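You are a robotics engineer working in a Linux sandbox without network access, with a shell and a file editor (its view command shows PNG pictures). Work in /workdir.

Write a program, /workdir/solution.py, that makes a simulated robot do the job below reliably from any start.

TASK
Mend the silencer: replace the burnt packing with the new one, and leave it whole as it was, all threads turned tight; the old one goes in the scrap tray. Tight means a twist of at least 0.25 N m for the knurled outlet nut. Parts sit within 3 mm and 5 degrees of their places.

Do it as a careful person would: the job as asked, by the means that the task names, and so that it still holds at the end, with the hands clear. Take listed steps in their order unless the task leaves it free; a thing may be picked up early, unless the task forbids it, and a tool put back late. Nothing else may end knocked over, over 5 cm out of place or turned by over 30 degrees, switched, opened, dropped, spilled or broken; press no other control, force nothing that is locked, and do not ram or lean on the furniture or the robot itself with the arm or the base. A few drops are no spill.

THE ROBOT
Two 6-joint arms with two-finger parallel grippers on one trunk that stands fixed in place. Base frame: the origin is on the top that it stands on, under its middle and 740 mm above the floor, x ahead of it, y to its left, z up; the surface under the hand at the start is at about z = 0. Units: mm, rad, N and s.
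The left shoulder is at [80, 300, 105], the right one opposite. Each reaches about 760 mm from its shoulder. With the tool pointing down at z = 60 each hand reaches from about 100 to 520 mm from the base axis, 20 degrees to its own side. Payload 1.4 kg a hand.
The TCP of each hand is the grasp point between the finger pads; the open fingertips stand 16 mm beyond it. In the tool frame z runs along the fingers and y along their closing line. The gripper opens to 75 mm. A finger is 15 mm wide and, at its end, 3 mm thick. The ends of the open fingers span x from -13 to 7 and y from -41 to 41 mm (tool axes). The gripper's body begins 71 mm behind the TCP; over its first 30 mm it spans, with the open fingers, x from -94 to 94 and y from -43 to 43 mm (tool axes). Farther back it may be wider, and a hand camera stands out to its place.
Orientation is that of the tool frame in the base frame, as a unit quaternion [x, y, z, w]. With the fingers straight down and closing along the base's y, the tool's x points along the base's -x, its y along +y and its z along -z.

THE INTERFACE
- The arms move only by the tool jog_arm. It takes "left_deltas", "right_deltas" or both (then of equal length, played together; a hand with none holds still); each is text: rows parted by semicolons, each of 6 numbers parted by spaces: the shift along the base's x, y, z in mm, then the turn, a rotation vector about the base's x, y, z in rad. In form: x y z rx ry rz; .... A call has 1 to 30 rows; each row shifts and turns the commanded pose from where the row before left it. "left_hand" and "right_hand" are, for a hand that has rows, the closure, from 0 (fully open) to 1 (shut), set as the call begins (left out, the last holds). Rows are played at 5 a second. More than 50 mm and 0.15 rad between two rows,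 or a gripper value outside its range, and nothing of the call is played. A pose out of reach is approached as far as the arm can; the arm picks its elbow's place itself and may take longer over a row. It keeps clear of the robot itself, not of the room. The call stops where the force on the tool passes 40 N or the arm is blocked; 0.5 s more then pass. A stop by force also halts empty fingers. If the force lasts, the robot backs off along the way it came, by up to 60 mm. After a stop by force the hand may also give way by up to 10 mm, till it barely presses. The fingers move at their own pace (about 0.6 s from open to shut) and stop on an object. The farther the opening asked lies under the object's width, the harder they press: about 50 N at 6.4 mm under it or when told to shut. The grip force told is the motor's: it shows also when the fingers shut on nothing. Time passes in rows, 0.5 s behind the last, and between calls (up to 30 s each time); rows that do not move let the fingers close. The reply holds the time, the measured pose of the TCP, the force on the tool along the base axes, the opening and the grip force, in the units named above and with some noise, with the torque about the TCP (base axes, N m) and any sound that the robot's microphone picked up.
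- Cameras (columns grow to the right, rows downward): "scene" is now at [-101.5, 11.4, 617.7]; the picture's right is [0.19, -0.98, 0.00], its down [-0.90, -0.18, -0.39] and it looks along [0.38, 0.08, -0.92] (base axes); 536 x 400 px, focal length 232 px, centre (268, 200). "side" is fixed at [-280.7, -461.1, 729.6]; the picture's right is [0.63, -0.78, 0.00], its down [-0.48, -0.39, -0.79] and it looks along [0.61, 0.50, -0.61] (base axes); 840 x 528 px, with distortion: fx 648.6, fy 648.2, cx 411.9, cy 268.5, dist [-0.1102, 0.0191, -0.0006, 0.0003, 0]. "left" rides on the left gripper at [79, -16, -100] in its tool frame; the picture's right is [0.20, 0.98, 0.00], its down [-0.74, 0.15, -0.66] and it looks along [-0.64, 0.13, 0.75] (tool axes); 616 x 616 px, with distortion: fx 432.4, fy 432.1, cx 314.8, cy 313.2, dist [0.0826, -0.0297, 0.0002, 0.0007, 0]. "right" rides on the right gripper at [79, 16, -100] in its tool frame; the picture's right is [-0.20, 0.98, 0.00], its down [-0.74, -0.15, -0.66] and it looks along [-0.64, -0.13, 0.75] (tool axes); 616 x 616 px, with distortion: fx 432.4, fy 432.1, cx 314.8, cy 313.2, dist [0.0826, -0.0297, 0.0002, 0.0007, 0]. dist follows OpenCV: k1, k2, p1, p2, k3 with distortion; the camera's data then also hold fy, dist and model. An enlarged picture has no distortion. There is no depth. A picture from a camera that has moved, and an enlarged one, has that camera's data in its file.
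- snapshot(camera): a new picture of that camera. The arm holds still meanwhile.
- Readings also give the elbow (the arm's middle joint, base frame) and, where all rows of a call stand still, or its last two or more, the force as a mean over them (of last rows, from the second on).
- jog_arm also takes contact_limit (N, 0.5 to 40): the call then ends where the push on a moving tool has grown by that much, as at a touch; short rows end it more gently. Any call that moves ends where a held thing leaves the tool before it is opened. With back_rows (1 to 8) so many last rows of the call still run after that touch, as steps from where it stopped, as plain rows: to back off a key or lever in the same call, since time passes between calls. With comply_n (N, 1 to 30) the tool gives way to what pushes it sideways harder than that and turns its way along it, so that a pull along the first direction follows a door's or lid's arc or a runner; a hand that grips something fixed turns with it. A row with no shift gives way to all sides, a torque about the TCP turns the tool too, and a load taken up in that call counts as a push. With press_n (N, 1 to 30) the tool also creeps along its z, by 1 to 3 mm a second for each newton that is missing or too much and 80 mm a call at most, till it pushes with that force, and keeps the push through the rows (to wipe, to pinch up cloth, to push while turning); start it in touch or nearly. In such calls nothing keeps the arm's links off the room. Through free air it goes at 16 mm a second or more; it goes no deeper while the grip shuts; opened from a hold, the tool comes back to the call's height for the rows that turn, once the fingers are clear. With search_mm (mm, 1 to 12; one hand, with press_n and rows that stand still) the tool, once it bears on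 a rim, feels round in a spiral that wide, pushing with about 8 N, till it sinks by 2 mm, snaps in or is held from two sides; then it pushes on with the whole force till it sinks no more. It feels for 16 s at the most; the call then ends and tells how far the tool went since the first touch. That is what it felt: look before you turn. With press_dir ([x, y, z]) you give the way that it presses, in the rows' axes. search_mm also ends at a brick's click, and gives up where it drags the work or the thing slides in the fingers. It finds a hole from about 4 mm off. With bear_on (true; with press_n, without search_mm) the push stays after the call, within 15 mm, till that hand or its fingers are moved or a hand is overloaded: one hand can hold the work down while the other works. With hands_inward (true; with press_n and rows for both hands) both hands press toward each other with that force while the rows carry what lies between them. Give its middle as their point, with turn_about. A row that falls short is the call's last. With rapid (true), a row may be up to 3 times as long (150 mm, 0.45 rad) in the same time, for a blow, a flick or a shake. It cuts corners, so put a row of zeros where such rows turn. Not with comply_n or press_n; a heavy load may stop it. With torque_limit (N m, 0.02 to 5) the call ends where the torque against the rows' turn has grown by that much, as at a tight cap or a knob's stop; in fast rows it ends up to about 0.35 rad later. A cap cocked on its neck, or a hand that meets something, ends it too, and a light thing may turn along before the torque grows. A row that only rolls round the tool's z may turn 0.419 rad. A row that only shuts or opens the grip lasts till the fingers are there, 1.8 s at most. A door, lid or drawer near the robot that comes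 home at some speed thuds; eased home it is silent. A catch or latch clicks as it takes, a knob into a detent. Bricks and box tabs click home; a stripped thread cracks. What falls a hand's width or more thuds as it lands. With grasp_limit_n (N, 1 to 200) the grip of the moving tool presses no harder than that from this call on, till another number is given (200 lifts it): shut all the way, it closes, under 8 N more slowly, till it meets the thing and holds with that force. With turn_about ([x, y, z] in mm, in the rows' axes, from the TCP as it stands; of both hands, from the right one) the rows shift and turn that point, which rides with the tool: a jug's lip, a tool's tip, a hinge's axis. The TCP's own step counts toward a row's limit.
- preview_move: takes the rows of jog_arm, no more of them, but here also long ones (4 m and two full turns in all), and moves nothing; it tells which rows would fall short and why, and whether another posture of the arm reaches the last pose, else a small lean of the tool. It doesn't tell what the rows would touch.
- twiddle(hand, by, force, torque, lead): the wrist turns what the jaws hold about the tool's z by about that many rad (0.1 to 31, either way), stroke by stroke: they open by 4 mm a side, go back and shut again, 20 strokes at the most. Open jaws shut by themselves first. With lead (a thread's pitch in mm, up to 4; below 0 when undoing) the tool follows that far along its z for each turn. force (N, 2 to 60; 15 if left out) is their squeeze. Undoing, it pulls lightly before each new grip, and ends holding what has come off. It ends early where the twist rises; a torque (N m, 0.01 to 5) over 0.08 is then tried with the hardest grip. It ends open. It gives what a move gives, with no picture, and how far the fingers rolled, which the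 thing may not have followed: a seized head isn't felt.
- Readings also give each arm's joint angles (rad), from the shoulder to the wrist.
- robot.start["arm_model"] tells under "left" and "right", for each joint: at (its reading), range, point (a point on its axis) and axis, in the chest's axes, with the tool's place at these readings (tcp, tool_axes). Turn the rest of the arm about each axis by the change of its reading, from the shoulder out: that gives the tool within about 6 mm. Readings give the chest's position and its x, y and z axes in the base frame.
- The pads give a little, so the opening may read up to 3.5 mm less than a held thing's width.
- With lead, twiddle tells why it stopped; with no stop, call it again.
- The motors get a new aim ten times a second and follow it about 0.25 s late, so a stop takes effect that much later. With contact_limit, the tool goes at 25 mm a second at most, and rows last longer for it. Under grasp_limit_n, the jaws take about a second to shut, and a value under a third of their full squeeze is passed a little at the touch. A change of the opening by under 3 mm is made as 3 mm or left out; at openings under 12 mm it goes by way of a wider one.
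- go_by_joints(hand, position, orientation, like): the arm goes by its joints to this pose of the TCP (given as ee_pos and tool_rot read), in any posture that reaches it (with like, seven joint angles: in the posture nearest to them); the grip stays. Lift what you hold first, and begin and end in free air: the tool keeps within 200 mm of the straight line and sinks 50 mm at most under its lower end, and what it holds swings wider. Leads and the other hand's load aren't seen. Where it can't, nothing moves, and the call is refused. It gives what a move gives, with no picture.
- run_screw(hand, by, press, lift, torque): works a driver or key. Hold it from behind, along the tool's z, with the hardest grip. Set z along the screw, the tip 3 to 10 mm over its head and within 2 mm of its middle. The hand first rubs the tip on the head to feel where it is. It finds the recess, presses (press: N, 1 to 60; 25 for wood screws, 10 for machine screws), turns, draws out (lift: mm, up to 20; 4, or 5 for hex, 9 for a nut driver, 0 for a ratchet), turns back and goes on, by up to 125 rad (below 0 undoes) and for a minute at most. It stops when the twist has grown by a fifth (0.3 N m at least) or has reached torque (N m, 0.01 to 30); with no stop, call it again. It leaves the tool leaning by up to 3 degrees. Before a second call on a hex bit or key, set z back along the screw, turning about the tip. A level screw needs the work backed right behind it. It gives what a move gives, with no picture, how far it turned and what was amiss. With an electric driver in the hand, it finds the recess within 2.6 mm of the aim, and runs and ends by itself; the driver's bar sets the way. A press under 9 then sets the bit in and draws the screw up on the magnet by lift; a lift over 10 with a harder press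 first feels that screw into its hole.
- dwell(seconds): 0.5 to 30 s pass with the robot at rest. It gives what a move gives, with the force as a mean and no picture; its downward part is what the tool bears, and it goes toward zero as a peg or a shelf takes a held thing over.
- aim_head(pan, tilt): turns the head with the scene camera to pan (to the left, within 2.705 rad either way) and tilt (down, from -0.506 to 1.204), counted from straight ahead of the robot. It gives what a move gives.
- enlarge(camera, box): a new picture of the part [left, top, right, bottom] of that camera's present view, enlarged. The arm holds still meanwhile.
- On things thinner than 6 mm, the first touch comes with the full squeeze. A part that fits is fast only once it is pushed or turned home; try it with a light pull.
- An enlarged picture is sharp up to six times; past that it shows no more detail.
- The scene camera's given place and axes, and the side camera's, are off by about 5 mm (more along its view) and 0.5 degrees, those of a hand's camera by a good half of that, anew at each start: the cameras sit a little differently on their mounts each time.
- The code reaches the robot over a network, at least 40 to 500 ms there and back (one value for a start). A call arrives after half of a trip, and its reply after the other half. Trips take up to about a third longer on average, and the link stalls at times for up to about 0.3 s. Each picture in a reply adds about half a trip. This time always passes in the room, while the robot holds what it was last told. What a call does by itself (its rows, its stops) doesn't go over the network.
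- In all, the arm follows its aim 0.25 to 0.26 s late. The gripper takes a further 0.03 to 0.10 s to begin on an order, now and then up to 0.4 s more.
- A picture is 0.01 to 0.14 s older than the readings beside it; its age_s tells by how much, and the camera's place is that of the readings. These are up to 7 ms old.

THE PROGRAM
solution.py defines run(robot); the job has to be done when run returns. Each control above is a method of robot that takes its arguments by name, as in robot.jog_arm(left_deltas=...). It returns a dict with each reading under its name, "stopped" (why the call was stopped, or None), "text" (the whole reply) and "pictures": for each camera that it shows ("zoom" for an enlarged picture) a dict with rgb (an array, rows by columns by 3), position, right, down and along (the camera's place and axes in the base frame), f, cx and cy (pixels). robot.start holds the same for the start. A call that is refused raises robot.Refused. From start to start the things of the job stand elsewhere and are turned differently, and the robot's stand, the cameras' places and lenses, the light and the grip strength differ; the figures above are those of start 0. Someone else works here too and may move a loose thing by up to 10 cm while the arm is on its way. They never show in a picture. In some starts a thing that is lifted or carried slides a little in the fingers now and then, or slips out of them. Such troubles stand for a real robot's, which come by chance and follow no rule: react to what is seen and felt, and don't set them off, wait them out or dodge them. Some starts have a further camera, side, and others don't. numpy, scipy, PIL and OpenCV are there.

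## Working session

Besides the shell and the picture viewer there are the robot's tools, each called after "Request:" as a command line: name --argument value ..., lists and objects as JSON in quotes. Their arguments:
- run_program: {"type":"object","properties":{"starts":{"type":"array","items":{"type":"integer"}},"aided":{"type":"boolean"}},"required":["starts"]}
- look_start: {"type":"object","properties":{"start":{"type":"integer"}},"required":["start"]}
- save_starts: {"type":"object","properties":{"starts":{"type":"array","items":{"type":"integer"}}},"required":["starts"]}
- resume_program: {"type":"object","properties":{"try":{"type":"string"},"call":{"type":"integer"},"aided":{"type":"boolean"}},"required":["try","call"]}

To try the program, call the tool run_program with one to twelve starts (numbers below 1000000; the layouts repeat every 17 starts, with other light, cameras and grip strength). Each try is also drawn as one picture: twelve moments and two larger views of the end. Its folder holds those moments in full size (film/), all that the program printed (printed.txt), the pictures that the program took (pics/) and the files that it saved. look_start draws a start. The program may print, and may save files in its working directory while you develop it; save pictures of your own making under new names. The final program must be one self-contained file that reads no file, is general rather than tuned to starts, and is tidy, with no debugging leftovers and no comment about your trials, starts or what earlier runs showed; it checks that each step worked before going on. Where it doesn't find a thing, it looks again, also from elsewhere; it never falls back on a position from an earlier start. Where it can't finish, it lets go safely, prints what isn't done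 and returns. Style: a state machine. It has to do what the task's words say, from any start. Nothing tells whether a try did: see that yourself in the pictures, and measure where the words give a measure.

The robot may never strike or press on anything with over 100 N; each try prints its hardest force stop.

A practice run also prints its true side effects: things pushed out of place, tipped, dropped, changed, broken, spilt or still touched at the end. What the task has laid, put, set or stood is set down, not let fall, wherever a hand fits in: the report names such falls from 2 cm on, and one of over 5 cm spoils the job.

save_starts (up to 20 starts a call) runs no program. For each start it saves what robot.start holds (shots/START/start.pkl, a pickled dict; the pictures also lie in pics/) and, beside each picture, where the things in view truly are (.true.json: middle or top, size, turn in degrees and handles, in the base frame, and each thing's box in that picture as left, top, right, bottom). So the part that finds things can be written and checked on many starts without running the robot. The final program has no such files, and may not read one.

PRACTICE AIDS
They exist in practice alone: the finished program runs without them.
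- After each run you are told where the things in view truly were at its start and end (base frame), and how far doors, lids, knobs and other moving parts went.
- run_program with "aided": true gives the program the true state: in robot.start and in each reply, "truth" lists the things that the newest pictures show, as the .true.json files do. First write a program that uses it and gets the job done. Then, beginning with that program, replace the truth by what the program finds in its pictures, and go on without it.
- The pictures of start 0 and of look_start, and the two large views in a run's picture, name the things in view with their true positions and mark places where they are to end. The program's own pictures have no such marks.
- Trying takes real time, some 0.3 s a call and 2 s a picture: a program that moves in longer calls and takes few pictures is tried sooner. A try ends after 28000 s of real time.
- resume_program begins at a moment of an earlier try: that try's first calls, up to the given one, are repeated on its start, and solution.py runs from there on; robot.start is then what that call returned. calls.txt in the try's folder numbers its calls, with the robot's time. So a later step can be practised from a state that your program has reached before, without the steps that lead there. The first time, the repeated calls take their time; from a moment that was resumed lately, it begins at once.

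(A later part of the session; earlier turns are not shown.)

```bash
cd /workdir && cat src/10_geometry.py src/20_shapes.py
```

```text
"""Mend the silencer: swap the burnt packing for the new one and close it up again.

Lengths are mm, angles rad, poses 4 x 4 matrices in the base frame.  Every
thing is found by fitting the edges of its known shape to pictures.  The same
fits, made on the bolted-down fixture, calibrate the arms as the job goes on.
"""
from dataclasses import dataclass, field

import cv2
import numpy as np
from scipy.spatial.transform import Rotation

X, Y, Z = np.eye(3)
DEG = np.pi / 180


class Trouble(Exception):
    """A step did not work; the job looks again and goes on from what it sees."""


# ------------------------------------------------------------------ geometry

def length(v):
    return np.linalg.norm(v, axis=-1)


def unit(v):
    return v / (length(v)[..., None] + 1e-12)


def shift(offset):
    offset = np.asarray(offset, float)
    pose = np.broadcast_to(np.eye(4), offset.shape[:-1] + (4, 4)).copy()
    pose[..., :3, 3] = offset
    return pose


def turn(vector):
    vector = np.asarray(vector, float)
    pose = shift(np.zeros_like(vector))
    matrices = Rotation.from_rotvec(vector.reshape(-1, 3)).as_matrix()
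    pose[..., :3, :3] = matrices.reshape(vector.shape + (3,))
    return pose


def spin(axis, angle):
    return turn(np.multiply.outer(angle, axis))


def apply(pose, points):
    return points @ np.swapaxes(pose[..., :3, :3], -1, -2) + pose[..., None, :3, 3]


def inverse(pose):
    return np.linalg.inv(pose)


def place(pose):
    return pose[..., :3, 3]


def nudged(pose, step):
    """The pose shifted and turned about its own origin, along the base axes."""
    moved = turn(step[..., 3:]) @ pose
    moved[..., :3, 3] = place(pose) + step[..., :3]
    return moved


def difference(pose, origin):
    """The step that nudges origin into pose."""
    offset = place(pose) - place(origin)
    matrices = pose[..., :3, :3] @ np.swapaxes(origin[..., :3, :3], -1, -2)
    rotation = Rotation.from_matrix(matrices.reshape(-1, 3, 3)).as_rotvec()
    return np.concatenate([offset, rotation.reshape(offset.shape)], -1)


def line(start, end):
    return nudged(start, np.linspace(0, 1, 9)[1:, None] * difference(end, start))


def paced(poses, mm, rad):
    """The path through poses in steps of at most this size, starting and ending gently."""
    steps = difference(poses[1:], poses[:-1])
    sizes = np.maximum(length(steps[:, :3]) / mm, length(steps[:, 3:]) / rad) + 1e-6
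    marks = np.r_[0, np.cumsum(sizes)]
    phases = np.linspace(0, np.pi, int(marks[-1] * np.pi / 2) + 2)[1:]
    where = np.interp(marks[-1] * (1 - np.cos(phases)) / 2, marks, np.arange(len(poses)))
    index = np.minimum(where.astype(int), len(steps) - 1)
    return nudged(poses[index], steps[index] * (where - index)[:, None])


def spread(shifts, turns, frame=np.eye(4)):
    """Covariance of a pose from standard deviations in mm and degrees along a frame's axes."""
    root = np.kron(np.eye(2), frame[:3, :3]) * np.r_[np.ones(3) * shifts, np.ones(3) * turns * DEG]
    return root @ root.T


def axis_angle(a, b):
    return np.arccos(np.clip(a @ b, -1, 1))


def aligned(pose, axis):
    """The pose turned the shortest way so that its z lies along axis."""
    own = pose[:3, 2]
    return nudged(pose, np.r_[0 * Z, unit(np.cross(own, axis)) * axis_angle(own, axis)])


def tool_pose(point, heading, tilt):
    """Fingers down, then swung up by tilt so that they point towards heading."""
    return shift(point) @ spin(Z, heading) @ spin(Y, np.pi - np.asarray(tilt))


class Chain:
    """Closed-form kinematics of one arm: yaw, three pitches, side swing, roll."""

    AXES = (Z, Y, Y, Y, X, Z)

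    def __init__(self, model, chest):
        joints = [0, 1, 3, 4, 5, 6]
        points = np.array(model["point"])[joints] + chest
        axes = np.array(model["axis"])[joints]
        tool_axes = np.array(model["tool_axes"])
        wrist = points[5] + axes[5] * ((points[4] - points[5]) @ axes[5])
        self.foot = points[0] * (X + Y)
        self.shoulder = np.array([length((points[1] - self.foot)[:2]), 0, points[1, 2]])
        self.links = length(np.diff([*points[1:4], wrist], axis=0))
        self.reach = tool_axes @ (model["tcp"] + chest - wrist) * (X + Z)
        tool = shift(model["tcp"] + chest)
        tool[:3, :3] = tool_axes.T
        now = self.joints(tool)
        senses = [axis @ frame[:3, :3] @ own for axis, frame, own in zip(axes, self.frames(now), self.AXES)]
        travel = (np.array(model["range"]) - np.array(model["at"])[:, None])[joints]
        self.limits = np.sort(now[:, None] + travel * np.sign(senses)[:, None], axis=1)

    def frames(self, q):
        """Frames of the six joints and, last, of the tool."""
        offsets = [self.foot, self.shoulder, *np.outer(self.links, Z), 0 * Z]
        frame, frames = np.eye(4), []
        for k, axis in enumerate(self.AXES):
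            frame = frame @ shift(offsets[k]) @ spin(axis, q[..., k])
            frames.append(frame)
        return frames + [frame @ shift(self.reach)]

    def pose(self, q):
        return self.frames(q)[-1]

    def joints(self, pose):
        """Joint angles for a tool pose; NaN where it is out of reach."""
        wrist = place(pose @ shift(-self.reach)) - self.foot
        yaw = np.arctan2(wrist[..., 1], wrist[..., 0])
        local = spin(Z, -yaw) @ pose
        pitch = np.pi - np.arctan2(local[..., 0, 2], -local[..., 2, 2])
        swing = -np.arcsin(np.clip(local[..., 1, 2], -1, 1))
        roll = np.arctan2(local[..., 1, 0], local[..., 1, 1])
        upper, fore, last = self.links
        out = np.hypot(wrist[..., 0], wrist[..., 1]) - self.shoulder[0] - last * np.sin(pitch)
        up = wrist[..., 2] - self.shoulder[2] - last * np.cos(pitch)
        cosine = (out ** 2 + up ** 2 - upper ** 2 - fore ** 2) / (2 * upper * fore)
        elbow = np.arccos(np.where(np.abs(cosine) < 1, cosine, np.nan))
        lean = np.arctan2(out, up) - np.arctan2(fore * np.sin(elbow), upper + fore * np.cos(elbow))
        return np.stack([yaw, lean, elbow, pitch - lean - elbow, swing, roll], -1)

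    def margin(self, q):
        """How far the joints are from their nearest limit."""
        room = np.minimum(q - self.limits[:, 0], self.limits[:, 1] - q).min(-1)
        return np.nan_to_num(room, nan=-1.0)

    def gravity(self, q):
        """Rough torque of the arm's weight on each joint, in N m."""
        frames = self.frames(q)
        masses = [(2, 1.2, place(frames[2] @ shift(-Z * self.links[0] / 2))),
                  (3, 1.0, place(frames[3] @ shift(-Z * self.links[1] / 2))),
                  (4, 0.6, place(frames[4])),
                  (6, 0.9, place(frames[6] @ shift([-35, 0, -85])))]
        torque = np.zeros(np.shape(q))
        for k, axis in enumerate(self.AXES):
            for carriers, mass, centre in masses:
                if k < carriers:
                    moment = np.cross(centre - place(frames[k]), -Z) * mass * 9.81e-3
                    torque[..., k] += (moment * (frames[k][..., :3, :3] @ axis)).sum(-1)
        return torque


# -------------------------------------------------------------------- shapes

# How the colour changes on crossing an edge into a paint; the shorter, the more any change will do.
# Where two paints meet, the one that comes first here counts.
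PAINTS = {"shade": (0, 0, 0), "red": (1, -1, 0), "teal": (-1, 1, 0), "orange": (0.9, 0.1, -1),
          "dark": (-0.5, -0.5, -0.5), "white": (0.1, 0.1, 0.1), "pale": (0, 0, 0)}


def circle(count):
    angles = np.arange(count) * 2 * np.pi / count
    return np.c_[np.cos(angles), np.sin(angles), 0 * angles]


def edges(points, along, inward, paint):
    """Edge samples as rows of point, tangent, direction into the paint, colour change."""
    columns = np.broadcast_arrays(points, along, inward, np.array(PAINTS[paint], float))
    return np.hstack(columns).reshape(-1, 12)


def line_edges(start, end, inward, paint, count):
    steps = (np.arange(count)[:, None] + 0.5) / count
    return edges(start + (end - start) * steps, unit(end - start), inward, paint)


def box_distance(points, centre, half):
    outside = np.abs(points - centre) - half
    return length(np.maximum(outside, 0)) + np.minimum(outside.max(-1), 0)


def clearance(points, solids, horizon=80):
    """Distance from each point to the nearest of the (shape, pose) pairs, up to horizon."""
    flat = points.reshape(-1, 3)
    nearest = np.full(len(flat), float(horizon))
    for shape, pose in solids:
        local = (flat - place(pose)) @ pose[:3, :3]
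        near = np.einsum("ij,ij->i", local, local) < (shape.span + horizon) ** 2
        nearest[near] = np.minimum(nearest[near], shape.distance(local[near]))
    return nearest.reshape(points.shape[:-1])


class Box:
    def __init__(self, *half):
        self.half, self.span = np.array(half), length(half)

    def distance(self, points):
        return box_distance(points, 0, self.half)


class Rod:
    """All points within a radius of a line segment."""

    def __init__(self, start, end, radius):
        self.start, self.way, self.radius = np.array(start), np.subtract(end, start), radius
        self.span = max(length(start), length(end)) + radius

    def distance(self, points):
        share = np.clip((points - self.start) @ self.way / (self.way @ self.way), 0, 1)
        return length(points - self.start - share[:, None] * self.way) - self.radius


class Lathe:
    """A turned part: (radius, height, paint of the next face) from bottom to top, and its bore."""

    def __init__(self, *profile, bore=0.0):
        self.bore = bore
        self.corners = np.array([corner[:2] for corner in profile], float)
        self.paints = [corner[2] for corner in profile]
        self.faces = np.diff(self.corners, axis=0)
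        self.normals = unit(self.faces[:, ::-1] * [1, -1])
        self.radius = self.corners[:, 0].max()
        self.bottom, self.top = self.corners[:, 1].min(), self.corners[:, 1].max()
        self.span = length(self.corners).max()
        self.reversible = np.abs(self.corners - self.corners[::-1] * [1, -1]).max() < 0.1

    def standing(self):
        return shift(-Z * self.bottom)

    def lying(self, headings):
        return shift(Z * self.radius) @ spin(Z, headings) @ spin(Y, np.pi / 2)

    def rests(self):
        """The ways in which it can rest on the table."""
        rests = np.array([self.standing(), *self.lying(np.arange(9) * np.pi / 9)])
        turned_over = rests @ spin(X, np.pi)
        turned_over[0, 2, 3] = self.top
        return rests if self.reversible else np.vstack([rests, turned_over])

    def distance(self, points):
        radial, height = np.hypot(points[..., 0], points[..., 1]), points[..., 2]
        best = np.full(radial.shape, np.inf)
        for (r0, z0), (r1, z1) in zip(self.corners, self.corners[1:]):
            if z1 - z0 > 0.01:
                radius = np.interp(height, (z0, z1), (r0, r1))
                beyond = np.maximum(z0 - height, height - z1)
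                inside = np.maximum(radial - radius, np.maximum(self.bottom - height, height - self.top))
                outside = np.hypot(np.maximum(radial - radius, 0), np.maximum(beyond, 0))
                best = np.minimum(best, np.where(outside > 0, outside, inside))
        return np.maximum(best, self.bore - radial) if self.bore else best

    def points(self):
        heights = np.linspace(self.bottom, self.top, int((self.top - self.bottom) / 18) + 2)
        rims = [circle(12) * self.radius + Z * height for height in heights]
        return np.vstack([*rims, circle(6) * self.radius / 2 + Z * self.bottom])

    def edges(self, eye):
        return np.vstack([*self.rings(eye), *self.flanks(eye)])

    def rings(self, eye):
        out = circle(36)
        along = np.cross(Z, out)
        if self.bore:
            far_end = self.corners[0 if eye[2] > 0 else -1, 1]
            yield edges(out * self.bore + Z * far_end, along, out, "pale")[out @ eye < self.bore]
        for k in range(1, len(self.faces)):
            points = out * self.corners[k, 0] + Z * self.corners[k, 1]
            sight = unit(eye - points)
            normals = [out * n[0] + Z * n[1] for n in self.normals[k - 1:k + 1]]
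            facing = [(normal * sight).sum(1) for normal in normals]
            paints = self.paints[k - 1:k + 1]
            if self.faces[k - 1] @ self.normals[k] > 0.01:
                for seen in (0, 1):
                    rim = (facing[seen] > 0) & (facing[1 - seen] <= 0)
                    yield edges(points, along, -normals[0] - normals[1], paints[seen])[rim]
            if paints[0] != paints[1]:
                side = int(list(PAINTS).index(paints[1]) < list(PAINTS).index(paints[0]))
                face = unit(self.faces[k - 1 + side]) * (2 * side - 1)
                crease = np.minimum(*facing) > 0.25
                yield edges(points, along, out * face[0] + Z * face[1], paints[side])[crease]

    def flanks(self, eye):
        bearing, away = np.arctan2(eye[1], eye[0]), np.hypot(eye[0], eye[1])
        for k, (corner, face, normal) in enumerate(zip(self.corners, self.faces, self.normals)):
            if face[1] < 5:
                continue
            cosine = (corner[0] + normal[1] / normal[0] * (corner[1] - eye[2])) / max(away, 1e-6)
            if abs(cosine) < 1:
                for angle in bearing + np.arccos(cosine) * np.array([1, -1]):
                    out = np.array([np.cos(angle), np.sin(angle), 0])
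                    start, end = (out * r + Z * z for r, z in self.corners[k:k + 2])
                    yield line_edges(start, end, -out, self.paints[k], int(face[1] / 3 * away / length(eye)) + 1)


def slab_edges(eye, half, bottom, top, corner, paint):
    """Outline of a flat rectangular thing seen from above, short of its corners."""
    for out in (X, -X, Y, -Y):
        along = np.cross(Z, out)
        middle = out * (np.abs(out[:2]) @ half)
        near = (eye - middle) @ out > 0
        middle = middle + Z * (bottom if near else top)
        arm = along * (np.abs(along[:2]) @ half - corner)
        yield line_edges(middle - arm, middle + arm, -out + (Z if near else -Z), paint, 16)


class Fixture:
    """The red plate with its bolts, the boss and the threaded core tube."""

    HALF = np.array([49.7, 64.7])
    BOLT = np.array([38.9, 53.9, 6.5])
    CORE_TOP = 131.0
    BOSS = Lathe((0, 5, "pale"), (33, 5, "pale"), (33, 8, "pale"), (29, 8, "pale"), (29, 14, "pale"),
                 (26.5, 14, "pale"), (26.5, 24, "pale"), (0, 24, "pale"))
    CORE = Lathe((0, 24, "pale"), (12, 24, "pale"), (12, 129.5, "pale"), (10.7, CORE_TOP, "pale"),
                 (0, CORE_TOP, "pale"))
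    span = 135

    def distance(self, points):
        plate = box_distance(points, 2.5 * Z, np.r_[self.HALF, 2.5])
        bolts = box_distance(np.abs(points), self.BOLT, np.array([5, 5, 4]))
        return np.minimum.reduce([plate, bolts, self.BOSS.distance(points), self.CORE.distance(points)])

    def edges(self, eye):
        found = [*slab_edges(eye, self.HALF, 2.2, 4.8, 5, "red"), self.CORE.edges(eye)]
        out = circle(10)
        for signs in ([1, 1, 1], [1, -1, 1], [-1, 1, 1], [-1, -1, 1]):
            points = self.BOLT * signs + out * 6.7
            front = (unit(eye - points) * out).sum(1) > -0.2
            found.append(edges(points, np.cross(Z, out), out, "red")[front])
        return np.vstack(found)


class Tray:
    HALF = np.array([65.0, 85.0])
    FLOOR = 4.0
    bottom, top, radius, span = 0.0, 35.0, 65.0, 115.0

    @staticmethod
    def rests():
        return spin(Z, np.arange(8) * np.pi / 8)

    def points(self):
        return circle(24) * np.r_[self.HALF, 0] + Z * self.top / 2

    def distance(self, points):
        solid = box_distance(points, Z * self.top / 2, np.r_[self.HALF, self.top / 2])
        hollow = box_distance(points, Z * (self.FLOOR + 500), np.r_[self.HALF - 4, 500])
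        return np.maximum(solid, -hollow)

    def edges(self, eye):
        return np.vstack(list(slab_edges(eye, self.HALF - 0.5, 2, self.top - 0.5, 16, "dark")))


@dataclass
class Gripper:
    """Fingers and body of a hand, in its tool frame."""

    opening: float

    # Corners of a finger's pad along its far edge, and of its back along the near edge.
    FAR = np.array([[6.1, 0, 16], [-4.6, 0, 16], [-15.6, 0, 4], [-25.2, 0, -10], [-33.1, 0, -22], [-40.9, 0, -33]])
    NEAR = np.array([[6.1, 2.8, 16], [7.3, 4.4, 2], [6.8, 6.8, -10], [8.5, 10.8, -25], [8.3, 17.5, -40]])
    BODY = np.array([-42.0, 0, -86]), np.array([50.0, 68, 16])
    span = 160

    def finger(self, depth):
        """Far edge and thickness of a finger at this depth along the tool."""
        far = np.interp(depth, [-71, *self.FAR[:0:-1, 2]], [-75, *self.FAR[:0:-1, 0]])
        return far, np.interp(depth, [-55, *self.NEAR[::-1, 2]], [25, *self.NEAR[::-1, 1]])

    def distance(self, points):
        x, y, z = points[..., 0], np.abs(points[..., 1]) - self.opening / 2, points[..., 2]
        far, thick = self.finger(z)
        fingers = np.maximum.reduce([x - 8, far - x, -y, y - thick, z - 16, -71 - z])
        return np.minimum(fingers, box_distance(points, *self.BODY))

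    def edges(self, _eye):
        lines = [(a, b, (1, 1, -1)) for a, b in zip(self.FAR, self.FAR[1:])]
        lines += [(a, b, (-0.3, -1, 0)) for a, b in zip(self.NEAR, self.NEAR[1:])]
        pad = Y * self.opening / 2
        return np.vstack([line_edges((a + pad) * flip, (b + pad) * flip, inward * flip, "dark", 5)
                          for a, b, inward in lines for flip in (X + Y + Z, X - Y + Z)])

    def finger_points(self):
        points = []
        for depth in (16, 4, -10, -25, -40, -55):
            far, thick = self.finger(depth)
            for x in np.linspace(far, 6.5, int((7 - far) / 20) + 2):
                points += [(x, side * (self.opening / 2 + y), depth) for side in (1, -1) for y in (0, thick)]
        return np.array(points)

    def body_points(self):
        centre, half = self.BODY
        face = np.stack(np.meshgrid(np.linspace(-1, 1, 6), np.linspace(-1, 1, 7), 1), -1).reshape(-1, 3)
        back = face[np.abs(face[:, :2]).max(1) == 1][::2] - 2 * Z
        return centre + half * np.vstack([face, back])


def banded_can(*end):
    heights = (-45, -42, -29.9, -15.8, 15.8, 29.9, 42)
    paints = ("pale", "dark", "pale", "teal", "pale", "dark", "pale")
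    return Lathe((0, -45, "dark"), (27, -45, "pale"), *[(29.05, z, p) for z, p in zip(heights, paints)], *end)


def packing(side, end):
    return Lathe((0, -33.5, "dark"), (13.5, -33.5, end), (15, -35, end), (23.5, -35, end), (25.5, -33, side),
                 (25.5, 33, end), (23.5, 35, end), (15, 35, end), (13.5, 33.5, "dark"), (0, 33.5, "dark"), bore=13.5)


CAN = banded_can((29.05, 45, "pale"), (27, 45, "dark"), (0, 45, "dark"))
CAPPED_CAN = banded_can((29.05, 45, "dark"), (28.9, 53, "dark"), (17, 57, "dark"), (0, 57, "dark"))
NUT = Lathe((0, -7.6, "shade"), (12.7, -7.6, "orange"), (13.4, -8.3, "orange"), (19.8, -8.3, "orange"),
            (20.4, -7.7, "orange"), (20.4, 6.8, "orange"), (19, 8.3, "orange"), (13.4, 8.3, "orange"),
            (12.7, 7.6, "shade"), (0, 7.6, "shade"), bore=12.7)
CAP = Lathe((0, -8.6, "dark"), (13, -8.6, "shade"), (14.4, -10, "shade"), (24.7, -10, "dark"),
            (26.3, -8.4, "dark"), (26.3, -2, "shade"), (29, -2, "dark"), (29, 7, "shade"), (13.7, 10, "shade"),
            (13, 9.3, "dark"), (0, 9.3, "dark"), bore=13)
```

```bash
cd /workdir && cat src/30_vision.py src/40_arm.py
```

```text
# -------------------------------------------------------------------- vision

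class View:
    """A picture, white-balanced, with the camera that took it."""

    def __init__(self, picture):
        self.told = shift(picture["position"])
        axes = np.array([picture["right"], picture["down"], picture["along"]], float).T
        self.told[:3, :3] = Rotation.from_matrix(axes).as_matrix()
        self.pose = self.told
        self.focal = np.array([picture["f"], picture.get("fy", picture["f"])], float)
        self.centre = np.array([picture["cx"], picture["cy"]], float)
        self.lens = np.array(picture.get("dist", np.zeros(5)), float)
        rgb = np.asarray(picture["rgb"], np.float32)
        self.size = np.array(rgb.shape[1::-1])
        pixels = rgb[::4, ::4].reshape(-1, 3)
        grey = pixels[(np.ptp(pixels, axis=1) < 0.25 * pixels.max(1)) & (pixels.min(1) > 50)]
        cast = np.median(grey / grey.mean(1, keepdims=True), axis=0) if len(grey) > 50 else 1
        self.rgb = cv2.GaussianBlur(rgb / cast, (0, 0), 0.7)

    @property
    def eye(self):
        return place(self.pose)

    def project(self, points):
        local = (points - self.eye) @ self.pose[:3, :3]
        flat = local[..., :2] / np.maximum(local[..., 2:], 1e-3)
        k1, k2, p1, p2, k3 = self.lens
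        x, y = flat[..., 0], flat[..., 1]
        r2 = np.minimum(x * x + y * y, 1.5)
        gain = 1 + r2 * (k1 + r2 * (k2 + r2 * k3))
        bent = [x * gain + 2 * p1 * x * y + p2 * (r2 + 2 * x * x),
                y * gain + 2 * p2 * x * y + p1 * (r2 + 2 * y * y)]
        return np.stack(bent, -1) * self.focal + self.centre

    def shows(self, pixels, border=3):
        return ((pixels > border) & (pixels < self.size - 1 - border)).all(-1)

    def scale(self, point):
        """Pixels per mm at this point."""
        return self.focal[0] / max((point - self.eye) @ self.pose[:3, 2], 40)

    def colours(self, pixels, image=None):
        flat = np.clip(pixels, -50, 3000).reshape(len(pixels), -1, 2).astype(np.float32)
        image = self.rgb if image is None else image
        found = cv2.remap(image, flat, None, cv2.INTER_LINEAR, borderMode=cv2.BORDER_REPLICATE)
        return found.reshape(pixels.shape[:-1] + image.shape[2:])

    def sight_lines(self, points):
        """Samples along the lines from these points to the camera, dense at both ends."""
        way = self.eye - points
        away = length(way)
        near_point = np.minimum(np.linspace(3, 135, 34)[:, None], away - 30)
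        near_eye = np.maximum(away - np.linspace(40, 150, 20)[:, None], 3)
        return points + unit(way) * np.vstack([near_point, near_eye])[..., None]


class Outline:
    """The edges of a rigid group of shapes that a view should show."""

    def __init__(self, view, group, pose, screens=()):
        own = [(shape, pose @ offset) for shape, offset in group]
        rows = []
        for shape, at in own:
            samples = shape.edges(apply(inverse(at), view.eye[None])[0]).reshape(-1, 4, 3)
            samples[:, :3] = samples[:, :3] @ at[:3, :3].T
            samples[:, 0] += place(at)
            rows.append(samples)
        samples = np.vstack(rows)
        samples = samples[view.shows(view.project(samples[:, 0]))]
        probes = np.vstack([samples[None, :, 0], view.sight_lines(samples[:, 0])])
        hidden = clearance(probes[1:], screens, 1).min(0) < 0.5
        if not isinstance(group[0][0], Gripper):
            hidden |= clearance(probes, own, 1).min(0) < -1
        self.view, self.pose = view, pose
        self.points, self.along, self.inward, self.hue = samples[~hidden].swapaxes(0, 1)
        self.pixels = view.project(self.points)
        self.tangent = unit(view.project(self.points + 0.1 * self.along) - self.pixels)
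        normal = self.tangent[:, ::-1] * [1, -1]
        side = ((view.project(self.points + 0.1 * self.inward) - self.pixels) * normal).sum(1)
        self.normal = normal * np.where(side < 0, -1, 1)[:, None]

    def contrast(self, inner, outer):
        """How strongly these colour pairs change in the way that each edge should."""
        change = (inner - outer) / (60 + (inner + outer).mean(-1, keepdims=True) / 2)
        leeway = np.maximum(0.8 - length(self.hue), 0)
        return (change * self.hue[:, None]).sum(-1) + leeway[:, None] * length(change)

    def best_shifts(self, reach, count):
        """Shifts in mm, up to reach pixels across the picture, where the edges find most support."""
        scale = self.view.scale(place(self.pose))
        stride = max(2.0, reach / 24)
        line = np.arange(-reach, reach + 1, stride)
        grid = np.stack(np.meshgrid(line, line), -1).reshape(-1, 2)
        soft = cv2.GaussianBlur(self.view.rgb, (0, 0), 0.5 * stride)
        across = self.normal[:, None] * stride
        at = self.pixels[:, None] + grid
        contrast = self.contrast(self.view.colours(at + across, soft), self.view.colours(at - across, soft))
        support = np.tanh(np.maximum(contrast, 0) / 0.25).mean(0)
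        for _ in range(count):
            best = grid[support.argmax()]
            support[length(grid - best) < 3 * stride] = -1
            yield self.view.pose[:3, :2] @ best / scale

    def match(self, reach):
        """Offset in pixels of the likeliest edge along each normal, and whether there is one."""
        line = np.arange(-reach - 2, reach + 2.1, 0.5)
        at = self.pixels[:, None] + self.normal[:, None] * line[:, None]
        colours = sum(self.view.colours(at + self.tangent[:, None] * s) for s in (-1.5, 0, 1.5)) / 3
        contrast, line = self.contrast(colours[:, 4:], colours[:, :-4]), line[2:-2]
        before, peak, after = contrast[:, :-2], contrast[:, 1:-1], contrast[:, 2:]
        strength = np.where((peak >= before) & (peak > after), np.maximum(peak, 0), 0)
        best = (np.sqrt(strength) * np.exp(-(line[1:-1] / reach) ** 2)).argmax(1)
        before, peak, after, strength = (a[np.arange(len(best)), best] for a in (before, peak, after, strength))
        fine = 0.25 * (before - after) / np.minimum(before - 2 * peak + after, -1e-6)
        return line[best + 1] + np.clip(fine, -0.5, 0.5), strength > 0.045

    def slopes(self):
        """How far each edge moves along its normal for each component of a nudge."""
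        lever = self.points - place(self.pose)
        motions = [np.broadcast_to(axis, lever.shape) for axis in np.eye(3)]
        motions += [np.cross(axis, lever) for axis in np.eye(3)]
        moved = self.view.project(self.points + 1e-3 * np.array(motions))
        return ((moved - self.pixels) * self.normal).sum(-1).T / 1e-3

    def doubt(self, covariance):
        """How many pixels the edges may be off, given this doubt about the pose."""
        slopes = self.slopes()
        return 2.5 * np.sqrt(np.percentile(((slopes @ covariance) * slopes).sum(1), 80))


@dataclass
class Fit:
    pose: np.ndarray
    covariance: np.ndarray
    score: float = 0.0  # the share of the expected edges that is there
    count: int = 0

    @property
    def merit(self):
        return self.score * self.count / (self.count + 20)


def refine(view, group, start, prior, covariance, screens, reaches):
    """Gauss-Newton on the edges, from start, with a Gaussian belief about the pose."""
    pose, belief = start, np.linalg.inv(covariance)
    fit = Fit(start, covariance)
    for reach in reaches:
        outline = Outline(view, group, pose, screens)
        if len(outline.points) < 12:
            return Fit(start, covariance)
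        offsets, found = outline.match(reach)
        slopes, error, step = outline.slopes(), difference(pose, prior), np.zeros(6)
        for width in (0.5 * reach, 0.3 * reach, 0.2 * reach, 0.2 * reach):
            misses = offsets - slopes @ step
            weights = found / (1 + (misses / width) ** 2) ** 1.5 / (0.5 * reach) ** 2
            information = (slopes.T * weights) @ slopes + belief
            step = np.linalg.solve(information, (slopes.T * weights) @ offsets - belief @ error)
        pose = nudged(pose, step)
        tolerance = max(1.0, 0.45 * view.scale(place(pose)))
        score = np.mean(found & (np.abs(offsets - slopes @ step) < tolerance))
        fit = Fit(pose, np.linalg.inv(information), float(score), len(found))
    return fit


def fit_pose(view, group, guesses, covariance, screens=()):
    """The best fit of a group of shapes that lies, within covariance, at one of the guesses."""
    rough, thorough = [], len(guesses) < 3
    for guess in guesses:
        outline = Outline(view, group, guess, screens)
        if len(outline.points) < 12:
            continue
        doubt = outline.doubt(covariance)
        shifts = [0 * Z] if doubt < 12 or thorough else []
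        if doubt >= 12:
            shifts += outline.best_shifts(min(doubt, 150), 3 if thorough else 2)
        schedules = [np.geomspace(np.clip(doubt, 4, 14), 3, 4)]
        if thorough and doubt > 45:
            schedules.append(np.geomspace(45, 3, 10))
        rough += [(refine(view, group, shift(offset) @ guess, guess, covariance, screens, reaches), guess)
                  for offset in shifts for reaches in schedules]
    rough.sort(key=lambda pair: -pair[0].merit)
    fine = [refine(view, group, fit.pose, guess, covariance, screens, (6, 4, 3, 2.5, 2.5))
            for fit, guess in rough[:3]]
    return max(fine, key=lambda fit: fit.merit, default=Fit(guesses[0], covariance))


class Belief:
    """The unknown errors behind a camera's pose, learnt from sights of known things."""

    def __init__(self, mean, deviations):
        self.mean = np.array(mean, float)
        self.covariance = np.diag(np.square(deviations))

    @staticmethod
    def slopes(camera, errors, pose):
        """How a thing at pose seems displaced per unit of each error; camera maps errors to poses."""
        others = camera(errors + 1e-4 * np.eye(len(errors)))
        return difference(camera(errors) @ inverse(others) @ pose, pose).T / 1e-4

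    def doubt(self, camera, pose):
        """Covariance of where a thing at pose seems to be."""
        slopes = self.slopes(camera, self.mean, pose)
        return slopes @ self.covariance @ slopes.T

    def learn(self, view, camera, group, pose, screens=()):
        """Iterated Kalman update from a group known to be at pose; the view's pose is put right."""
        errors = self.mean
        for _ in range(4):
            view.pose = camera(errors)
            slopes = self.slopes(camera, errors, pose)
            expected = slopes @ self.covariance @ slopes.T + spread(0.3, 0.1)
            fit = fit_pose(view, group, [pose], expected, screens)
            step = difference(fit.pose, pose)
            surprise = step + slopes @ (errors - self.mean)
            gain = self.covariance @ slopes.T @ np.linalg.inv(expected)
            errors = self.mean + gain @ surprise
            if length(step[:3]) < 5:
                break
        least = 0.5 if length(surprise[:3]) < 5 else 0.65
        sound = fit.score > least and fit.count >= 30 and surprise @ np.linalg.solve(expected, surprise) < 100
        if sound:
            self.mean = errors
            self.covariance = self.covariance - gain @ (expected - fit.covariance) @ gain.T
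        view.pose = camera(self.mean)
        return sound

# ---------------------------------------------------------------------- arms

class Arm:
    """One arm with its hand and camera, moved by true poses rather than by its readings."""

    WIDEST = 75.0
    OFFSETS, FLEX, ORIGIN, MOUNT = slice(0, 6), slice(6, 12), slice(12, 15), slice(15, 21)

    def __init__(self, robot, side):
        self.robot, self.side = robot, side
        self.chain = Chain(robot.start["arm_model"][side], np.array(robot.start["chest position"]))
        flex = np.array([0, 0.1, 0.1, 0.3, 0.3, 0.3]) * DEG
        self.belief = Belief(np.r_[np.zeros(6), flex, np.zeros(9)],
                             np.r_[np.array([1.5, 1.5, 1.5, 3.5, 3, 3]) * DEG, flex + 1e-6, 6, 6, 3,
                                   [2.5] * 3, [0.3 * DEG] * 3])
        self.read(robot.start)
        self.aim, self.sag = self.reading, np.zeros(6)
        self.part, self.grip = None, None  # what it holds, and that part's pose in the tool frame
        self.first_joints = self.last_seen = self.chain.joints(self.reading)
        self.origin = self.origin_error(self.belief.mean)
        self.sightings = 0  # of the fixture, by its camera
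        view = View(robot.start["pictures"][side])
        self.nominal_mount = inverse(self.reading) @ view.told
        self.learn_mount(view)

    def read(self, reply):
        self.reading = shift(reply[self.side + "_ee_pos"])
        self.reading[:3, :3] = Rotation.from_quat(reply[self.side + "_tool_rot"]).as_matrix()
        self.width = reply[self.side + "_width"]

    # Calibration: joint offsets, bending under weight, origin of the readings, seat of the camera.

    def bent(self, q, errors):
        q = q + errors[..., self.OFFSETS]
        return self.chain.pose(q + self.chain.gravity(q) * errors[..., self.FLEX])

    def origin_error(self, errors):
        """The readings are zeroed on the hand's first place, however far off the joints are."""
        zeroed = place(self.chain.pose(self.first_joints)) - place(self.bent(self.first_joints, errors))
        return shift(zeroed + errors[..., self.ORIGIN])

    def true_pose(self, errors):
        return self.origin_error(errors) @ self.bent(self.chain.joints(self.reading), errors)

    def mount(self, errors):
        return nudged(self.nominal_mount, errors[..., self.MOUNT])

    def camera(self, errors):
        return self.true_pose(errors) @ self.mount(errors)

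    @property
    def pose(self):
        return self.true_pose(self.belief.mean)

    @property
    def load(self):
        return self.pose @ self.grip

    def joints(self, pose):
        return self.chain.joints(inverse(self.origin) @ pose)

    def frames(self, q):
        return [self.origin @ frame for frame in self.chain.frames(q)]

    def joint_readings(self, q):
        straight = q
        for _ in range(2):
            straight = q - self.chain.gravity(straight) * self.belief.mean[self.FLEX]
        return straight - self.belief.mean[self.OFFSETS]

    def margin(self, q):
        known = np.isfinite(q).all(-1)
        return np.where(known, self.chain.margin(self.joint_readings(np.nan_to_num(q))), -1.0)

    def learn_mount(self, view):
        self.belief.learn(view, self.mount, [(Gripper(self.width), np.eye(4))], np.eye(4))

    def learn_joints(self, view, group, pose, screens):
        self.sightings += self.belief.learn(view, self.camera, group, pose, screens)
        self.origin = self.origin_error(self.belief.mean)

    def look(self):
        """A picture from the hand; the way gone since the last one adds doubt about the joints."""
        view = View(self.robot.snapshot(camera=self.side)["pictures"][self.side])
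        self.reading = view.told @ inverse(self.nominal_mount)
        q = self.chain.joints(self.reading)
        drift = (0.02 * DEG) ** 2 + (0.1 * DEG) ** 2 * np.abs(q - self.last_seen)
        self.belief.covariance[self.OFFSETS, self.OFFSETS] += np.diag(drift)
        self.last_seen = q
        view.pose = self.camera(self.belief.mean)
        return view

    # Motion.

    def rows(self, aims):
        """The aims as rows, rounded as the robot rounds them, and the aim that they end at."""
        rows, last = [], self.aim
        for aim in aims:
            step = difference(aim, last)
            step = np.r_[step[:3].round(1), step[3:].round(4)]
            last = nudged(last, step)
            rows.append(" ".join(f"{value:.4f}" for value in step))
        return {self.side + "_deltas": ";".join(rows)}, last

    def jog(self, aims, closure=None, **options):
        """Play a row to each aim; returns why the call ended early, or None."""
        rows, last = self.rows(aims)
        hand = {} if closure is None else {self.side + "_hand": closure}
        reply = self.robot.jog_arm(**rows, **hand, **options)
        self.read(reply)
        stop = reply["stopped"] or next((key for key in reply if "out of reach" in key), None)
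        if not stop:
            self.aim = last
            return None
        self.aim, self.sag = self.reading, np.zeros(6)
        short = difference(last, self.reading)
        sagging = "blocked" in stop and length(short[:3]) < 25 and length(short[3:]) < 0.1
        return None if sagging else stop

    def aims(self, q):
        """What to command so that the joints truly come to q, allowing for the last known sag."""
        return nudged(self.chain.pose(self.joint_readings(q)), self.sag)

    def keeps_clear_of_itself(self, poses):
        """Ask the robot whether it would let the arm swing to the first pose and go through the others."""
        q = self.joints(np.array([self.pose, *poses]))
        rows, _ = self.rows(self.aims(np.vstack([np.linspace(q[0], q[1], 20)[1:], q[2:]])))
        return "fall short" not in self.robot.preview_move(**rows)["text"]

    def follow(self, poses, pace=1.0, **options):
        """Go along true poses; returns why it stopped, or None."""
        q = self.joints(np.array(poses))
        if not np.isfinite(q).all():
            raise Trouble(f"the {self.side} arm cannot reach that far")
        aims, stop = self.aims(q), None
        while len(aims) and not stop:
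            aims = paced(np.vstack([[self.aim], aims]), 45 * pace, 0.14 * pace)
            count = len(aims) if len(aims) <= 30 else min(len(aims) // 2, 30)
            stop, aims = self.jog(aims[:count], **options), aims[count:]
        return stop

    def move(self, poses, pace=1.0):
        stop = self.follow(poses, pace)
        if stop:
            raise Trouble(f"the {self.side} arm stopped: {stop}")

    def reach(self, pose, pace, tolerance=1.5):
        """Straight to the pose, making up for how far the soft joints rest from their aim."""
        for _ in range(3):
            self.note_sag()
            self.move(line(self.pose, pose), pace)
            miss = difference(pose, self.pose)
            if length(miss[:3] * [1, 1, 0.6]) < tolerance and length(miss[3:]) < 0.6 * tolerance * DEG:
                return

    def note_sag(self):
        """Far above its aim the hand does not sag: it bears on something."""
        self.sag = difference(self.aim, self.reading)
        self.sag[2] = max(self.sag[2], -8)

    def shut(self, force):
        self.jog([self.aim] * 2, 1.0, grasp_limit_n=force)

    def open(self, opening=WIDEST):
        self.part = None
        self.jog([self.aim], 1 - opening / self.WIDEST)

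    def spans(self, part):
        """Whether the fingers are as far apart as this part is wide."""
        return abs(self.width + 1.5 - 2 * part.shape.radius) < 4.5

    # The room that the arm takes up.

    def hand_solids(self):
        held = [(self.part.shape, self.load)] if self.part else []
        return [(Gripper(self.width), self.pose), *held]

    def foot_solids(self):
        foot = shift(self.chain.foot + self.belief.mean[self.ORIGIN] * (X + Y))
        return [(Rod(0 * Z, 110 * Z, 58), foot), (Box(38, 102, 12), foot)]

    def solids(self):
        """The whole arm as it stands, generously."""
        frames = self.frames(self.joints(self.pose))
        corners = [place(frame) for frame in frames[:5]] + [place(frames[6] @ shift([-40, 0, -80]))]
        radii = (70, 55, 55, 70, 75)
        rods = [Rod(a, b, radius) for a, b, radius in zip(corners, corners[1:], radii)]
        rods.append(Rod(place(self.pose), place(self.camera(self.belief.mean)), 50))
        return [(rod, np.eye(4)) for rod in rods] + self.foot_solids() + self.hand_solids()

    def room(self, q, opening, solids):
        """Clearance of the fingers, and of the rest of the arm, from the solids."""
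        frames, gripper = self.frames(q), Gripper(opening)
        tool, lens = frames[6], place(self.nominal_mount)
        balls = np.array([[*lens + [8, 0, -8], 20], [40, lens[1], -110, 8], [-44, 0, -125, 35], [-44, 0, -166, 70]])
        forearm = np.stack([place(frames[3]), (place(frames[2]) + place(frames[3])) / 2], -2)
        body = np.minimum.reduce([clearance(apply(tool, gripper.body_points()), solids, 30).min(-1),
                                  (clearance(apply(tool, balls[:, :3]), solids, 100) - balls[:, 3]).min(-1),
                                  clearance(forearm, solids).min(-1) - 50])
        return clearance(apply(tool, gripper.finger_points()), solids, 30).min(-1), body
```

```bash
cd /workdir && cat src/50_scene.py
```

```text
# --------------------------------------------------------------------- scene

FIXTURE, TABLE, TRAY, HAND, LOST = "fixture", "table", "tray", "hand", "lost"
CELL = 4.0
GRID = np.stack(np.meshgrid(np.arange(-120, 761, CELL), np.arange(-700, 701, CELL), 0, indexing="ij"), -1)[:, :, 0]

# Tests for a paint, on red, green and blue as shares of the table's brightness.
HUES = {"red": lambda r, g, b: (r > 2 * g) & (r > 1.8 * b) & (g < 1.3 * b + 0.03) & (r > 0.3),
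        "orange": lambda r, g, b: (r > 1.35 * g) & (g > 1.35 * b) & (r > 0.3),
        "teal": lambda r, g, b: (g > 1.5 * r) & (b > 1.3 * r) & (g > 0.2),
        "white": lambda r, g, b: (g > 1.1) & (r > 1.1),
        "brown": lambda r, g, b: (r < 0.65) & (r > 1.15 * b),
        "dark": lambda r, g, b: (r + g + b < 2.0) & (r < 1.15 * b) & (g < 1.3 * r)}


@dataclass(eq=False)
class Part:
    name: str
    shape: object
    hue: str
    seat: float = 0.0  # height of its middle when it sits on the fixture
    gates: tuple = ()  # heights of its middle at which it has to pass an edge on its way down to there
    squeeze: float = 0.0
    where: str = LOST
    pose: np.ndarray = None

    @property
    def group(self):
        return [(self.shape, np.eye(4))]

    @property
    def flat(self):
        return self.shape.top < 15

    @property
    def opening(self):
        return min(2 * self.shape.radius + 18, Arm.WIDEST)

    @property
    def approach(self):
        """How far the open hand draws back along its fingers to be clear of it."""
        return 30.0 if self.flat else self.shape.span + 20


def blurred(image, mm):
    return cv2.GaussianBlur(image.astype(np.float32), (0, 0), mm / CELL)


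def from_above(view, height):
    """The view on the grid at this height: colours as shares of the table's, and where it is bare."""
    pixels = view.project(GRID + Z * height)
    shown = view.shows(pixels, 0) & ((GRID - view.eye) @ view.pose[:3, 2] > 40)
    colours = view.colours(pixels) * shown[..., None]
    near = shown & (np.abs(GRID[..., 0] - 230) < 200) & (np.abs(GRID[..., 1]) < 400)
    colours /= np.median(colours[near]) + 1 if near.any() else 255
    shade = np.log(colours + 0.1)
    slope = length(np.concatenate(np.gradient(shade, axis=(0, 1)), -1))
    plain = (slope < 0.06) & (np.abs(shade.mean(-1)) < 0.55) & (np.ptp(shade, axis=-1) < 0.15)
    plain = cv2.morphologyEx(plain.astype(np.uint8), cv2.MORPH_OPEN, np.ones((3, 3)))
    _, labels = cv2.connectedComponents(plain, connectivity=4)
    sizes = np.bincount(labels[GRID[..., 0] < 400], minlength=labels.max() + 1)
    bare = (sizes[labels] > 600) & (plain > 0)
    light = (blurred(colours * bare[..., None], 40) + 0.01) / (blurred(bare, 40)[..., None] + 0.01)
    return colours / light, bare


def covered(view, height, solids, margin):
    """Where these solids stand on the grid, or hide it from the view."""
    points = GRID[::2, ::2] + Z * height
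    shares = np.r_[np.linspace(0, 0.25, 12), np.linspace(0.3, 0.85, 12)][:, None, None, None]
    hidden = clearance(points + (view.eye - points) * shares, solids, margin + 1).min(0) < margin
    return cv2.resize(hidden.astype(np.uint8), GRID.shape[1::-1], interpolation=cv2.INTER_NEAREST) > 0


def likely_places(view, hue, height, radius, solids):
    """Places where a thing of this hue and size may be, the likeliest first."""
    unknown = ~covered(view, height, solids, 3)
    colours, bare = from_above(view, height)
    painted = HUES[hue](*np.moveaxis(colours, -1, 0)) & unknown
    density = blurred(painted * np.where(bare, 0.2, 1), 0.8 * radius)
    peaks = (density == cv2.dilate(density, np.ones((7, 7)))) & (density > 0.04)
    rings = [np.abs(length(GRID - peak) - 1.5 * radius - 25) < 10 for peak in GRID[peaks]]
    scores = np.sqrt(density[peaks]) * [((bare & ~painted) | ~unknown)[ring].mean() ** 2 for ring in rings]
    return GRID[peaks][np.argsort(-scores)[:5]] + Z * height


def painted_share(view, shape, pose, hue, screens):
    """How much of what the view shows of a turned part has the given hue."""
    surface, within = (apply(pose, shape.points() * [share, share, 0.3]) for share in (1, 0.8))
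    pixels = view.project(within)
    seen = view.shows(pixels) & (clearance(view.sight_lines(surface), screens, 1).min(0) > 0)
    if not seen.any():
        return 0.0
    around = view.colours(view.project(circle(36) * (shape.span + 12) + place(pose) * (X + Y)))
    return HUES[hue](*(view.colours(pixels[seen])[:, :3] / np.median(around)).T).mean()


class Clutter:
    """Whatever else stands about: a tapering block over each patch that is not bare table."""

    span = np.inf

    def __init__(self, view, solids):
        _, self.bare = from_above(view, 0)
        busy = (~self.bare & ~covered(view, 0, solids, 16)).astype(np.uint8)
        busy = cv2.morphologyEx(busy, cv2.MORPH_OPEN, np.ones((5, 5)))
        outside, inside = (cv2.distanceTransform(mask, cv2.DIST_L2, 5) for mask in (1 - busy, busy))
        self.field = np.minimum(outside - inside, 1000) * CELL

    def distance(self, points):
        cells = np.clip(np.rint((points - GRID[0, 0])[:, :2] / CELL).astype(int), 0, np.array(self.field.shape) - 1)
        beside = self.field[cells[:, 0], cells[:, 1]] + 0.2 * np.maximum(points[:, 2] - 40, 0)
        return np.maximum(beside, points[:, 2] - 290)


class Table:
    span = np.inf

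    @staticmethod
    def distance(points):
        return points[:, 2]


class Head:
    """The camera on the mast."""

    def __init__(self, robot):
        self.robot, self.wide = robot, None
        robot.aim_head(pan=0.0, tilt=1.0)
        self.belief = Belief(np.zeros(6), [4, 4, 7, *[0.45 * DEG] * 3])

    def camera(self, errors):
        return self.wide.told @ nudged(np.eye(4), errors)

    def look(self):
        self.wide = View(self.robot.snapshot(camera="scene")["pictures"]["scene"])
        self.wide.pose = self.camera(self.belief.mean)
        return self.wide

    def zoom(self, point, radius):
        half = radius * self.wide.scale(point)
        middle = np.clip(self.wide.project(point), half, self.wide.size - half)
        box = [int(v) for v in (*(middle - half), *(middle + half))]
        view = View(self.robot.enlarge(camera="scene", box=box)["pictures"]["zoom"])
        view.pose = self.camera(self.belief.mean)
        return view


class Scene:
    """Where everything is, as last seen."""

    MAST = [(Rod(-20 * Z, 40 * Z, 55), np.eye(4)), (Rod(80 * Z, [-190, 0, 480], 45), np.eye(4))]
    THREAD = 6.0  # how far the nut runs down its thread
    DOUBT = spread([4, 4, 2], 2)  # how far two cameras may differ on where a thing is

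    def __init__(self, robot, arms):
        self.head, self.arms = Head(robot), arms
        self.tray = Part("scrap tray", Tray(), "dark")
        self.old = Part("burnt packing", packing("dark", "pale"), "brown", 59, (166,), 15)
        self.new = Part("new packing", packing("white", "white"), "white", 59, (166,), 15)
        self.can = Part("can", CAPPED_CAN, "teal", 59, (176, 139, 94, 69), 30)
        self.cap = Part("end cap", CAP, "dark", 106, (141, 114), 25)
        self.nut = Part("nut", NUT, "orange", 124.4, (139.3,), 60)
        self.fixture = self.clutter = None

    @property
    def parts(self):
        """From the bottom up; the cap counts as part of the can as long as it sits in it."""
        return [self.old, self.new, self.can, *([self.cap] if self.can.shape is CAN else []), self.nut]

    @property
    def stack(self):
        return [part for part in self.parts if part.where == FIXTURE]

    def seat(self, part):
        return self.fixture @ shift(Z * part.seat)

    def seated(self, part):
        leeway = 3.5 + self.THREAD * (part is self.nut)
        return part.where == FIXTURE and part.pose[2, 2] > 0 and part.pose[2, 3] < part.seat + leeway

    def things(self, but=()):
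        """The known things that lie or stand somewhere."""
        loose = [part for part in (self.tray, *self.parts) if part.where not in (HAND, LOST) and part not in but]
        return [(Fixture(), self.fixture)] * (self.fixture is not None) + [(part.shape, part.pose) for part in loose]

    def screens(self, but=()):
        """Everything known that may stand in a picture's way."""
        return self.things(but) + self.MAST + [solid for arm in self.arms for solid in arm.solids()]

    def obstacles(self, arm, but=()):
        """What this arm must keep clear of, the table first."""
        other = [solid for other in self.arms if other is not arm for solid in other.solids()]
        clutter = [(self.clutter, np.eye(4))] if self.clutter else []
        return [(Table, np.eye(4)), *self.things(but), *self.MAST, *arm.foot_solids(), *other, *clutter]

    def update(self, view):
        """Check the loose things against a view, and look for those that are not where they were."""
        if self.fixture is None and not (view is self.head.wide and self.find_fixture(view)):
            return
        for part in (self.tray, self.old, self.new, self.can, self.nut):
            self.keep_track(part, view)
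        if self.can.where != LOST and self.nut.where != FIXTURE:
            self.check_cap(view)
        if self.cap in self.parts:
            self.keep_track(self.cap, view)

    def missing(self):
        return [part for part in (self.tray, *self.parts) if part.where == LOST]

    def keep_track(self, part, view):
        if part.where == LOST:
            if not self.find_on_core(part, view):
                self.find(part, view, np.inf)
        elif part.where != FIXTURE and not self.confirm(part, view):
            self.find(part, view, 140)
        if part is not self.tray and part.where in (TABLE, TRAY) and self.tray.where != LOST:
            offset = place(inverse(self.tray.pose) @ part.pose)[:2]
            part.where = TRAY if (np.abs(offset) < Tray.HALF).all() else TABLE

    def closer(self, view, point, radius):
        return self.head.zoom(point, radius) if view is self.head.wide else view

    def find_fixture(self, view):
        """The silencer as it is at first; from here on it is what all else is measured from."""
        parts = [self.can, self.nut]
        group = [(Fixture(), np.eye(4))] + [(part.shape, shift(Z * part.seat)) for part in parts]
        for point in likely_places(view, "red", 5, 55, self.screens()):
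            close = self.head.zoom(point + 50 * Z, 125)
            guesses = shift(point * (X + Y)) @ spin(Z, np.arange(8) * np.pi / 8)
            fit = fit_pose(close, group, guesses, spread([15, 15, 7], [0.6, 0.6, 12]))
            if fit.score > 0.6:
                sight = place(fit.pose) - close.eye
                self.fixture = aligned(shift(-0.7 * sight * fit.pose[2, 3] / sight[2]) @ fit.pose, Z)
                self.fixture[2, 3] = 0
                self.head.belief.learn(close, self.head.camera, group, self.fixture)
                view.pose = self.head.camera(self.head.belief.mean)
                for part in (*parts, self.old):
                    part.pose, part.where = self.seat(part), FIXTURE
                return True
        return False

    def recognise(self, part, view, guesses, covariance):
        """The pose of the part if the view shows both its outline and its colour there, else None."""
        screens = self.screens([part])
        fit = fit_pose(view, part.group, guesses, covariance, screens)
        shown = fit.merit > 0.47 and painted_share(view, part.shape, fit.pose, part.hue, screens) > 0.15
        return fit.pose if shown else None

    def confirm(self, part, view):
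        close = self.closer(view, place(part.pose), part.shape.span + 25)
        return self.recognise(part, close, [part.pose], self.DOUBT) is not None

    def has_moved(self, part):
        """Whether the head sees the part's place, and the part is not there."""
        close = self.closer(self.head.look(), place(part.pose), part.shape.span + 25)
        fit = fit_pose(close, part.group, [part.pose], self.DOUBT, self.screens([part]))
        return fit.count > 24 and (fit.score < 0.7 or length(place(fit.pose) - place(part.pose)) > 9)

    def find(self, part, view, within):
        """Search the table for the part, up to so far from where it was; one that got away may lean."""
        shape, rests = part.shape, part.shape.rests()
        middles = place(rests @ shift(Z * (shape.top + shape.bottom) / 2))[:, 2]
        points = likely_places(view, part.hue, middles.min(), shape.radius, self.screens([part]))
        if part.pose is not None:
            points = points[length(points - place(part.pose)) < within]
        if self.clutter:
            points = points[self.clutter.distance(points) > -10]
        got_away = part.where == LOST and part.pose is not None
        for mm, degrees in ((1, 1), (4, 8)) if got_away else ((1, 1),):
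            for point in points:
                close, sight = self.closer(view, point, shape.span + 30), point - view.eye
                guesses = shift((point + np.outer(middles - point[2], sight / sight[2])) * (X + Y)) @ rests
                pose = self.recognise(part, close, guesses, spread([12, 12, mm], [degrees, degrees, 14]))
                if pose is not None and clearance(apply(pose, shape.points()), self.things([part])).min() > -6:
                    part.pose, part.where = pose, TABLE
                    return

    def find_on_core(self, part, view):
        """See whether a part that got away has slid down the core."""
        if part.pose is None or not part.gates or length((place(part.pose) - place(self.fixture))[:2]) > 60:
            return False
        heights = np.array([part.seat + self.THREAD * (part is self.nut), *part.gates])
        close = self.closer(view, place(self.fixture) + 110 * Z, 110)
        pose = self.recognise(part, close, self.fixture @ shift(np.outer(heights, Z)), spread([1.5, 1.5, 3], 1.5))
        if pose is not None:
            part.pose, part.where = pose, FIXTURE
        return pose is not None

    def check_cap(self, view):
        """See whether the cap sits in the can, and in which end."""
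        can, cap = self.can, self.cap
        close = self.closer(view, place(can.pose), 90)
        seen = self.recognise(can, close, [can.pose], self.DOUBT)
        if seen is None:
            return
        screens = self.screens([can, cap]) + [(CAN, seen)]
        flips = [flip for flip in (np.eye(4), spin(X, np.pi)) if (seen @ flip)[2, 2] > -0.5]
        fits = [fit_pose(close, cap.group, [seen @ flip @ shift(Z * (cap.seat - can.seat))], spread(1, 1), screens)
                for flip in flips]
        best = int(np.argmax([fit.merit for fit in fits]))
        if fits[best].score > 0.5:
            can.shape, can.pose = CAPPED_CAN, can.pose @ flips[best]
        elif can.shape is CAPPED_CAN and fits[0].count > 25:
            can.shape, cap.pose, cap.where = CAN, fits[0].pose, LOST
```

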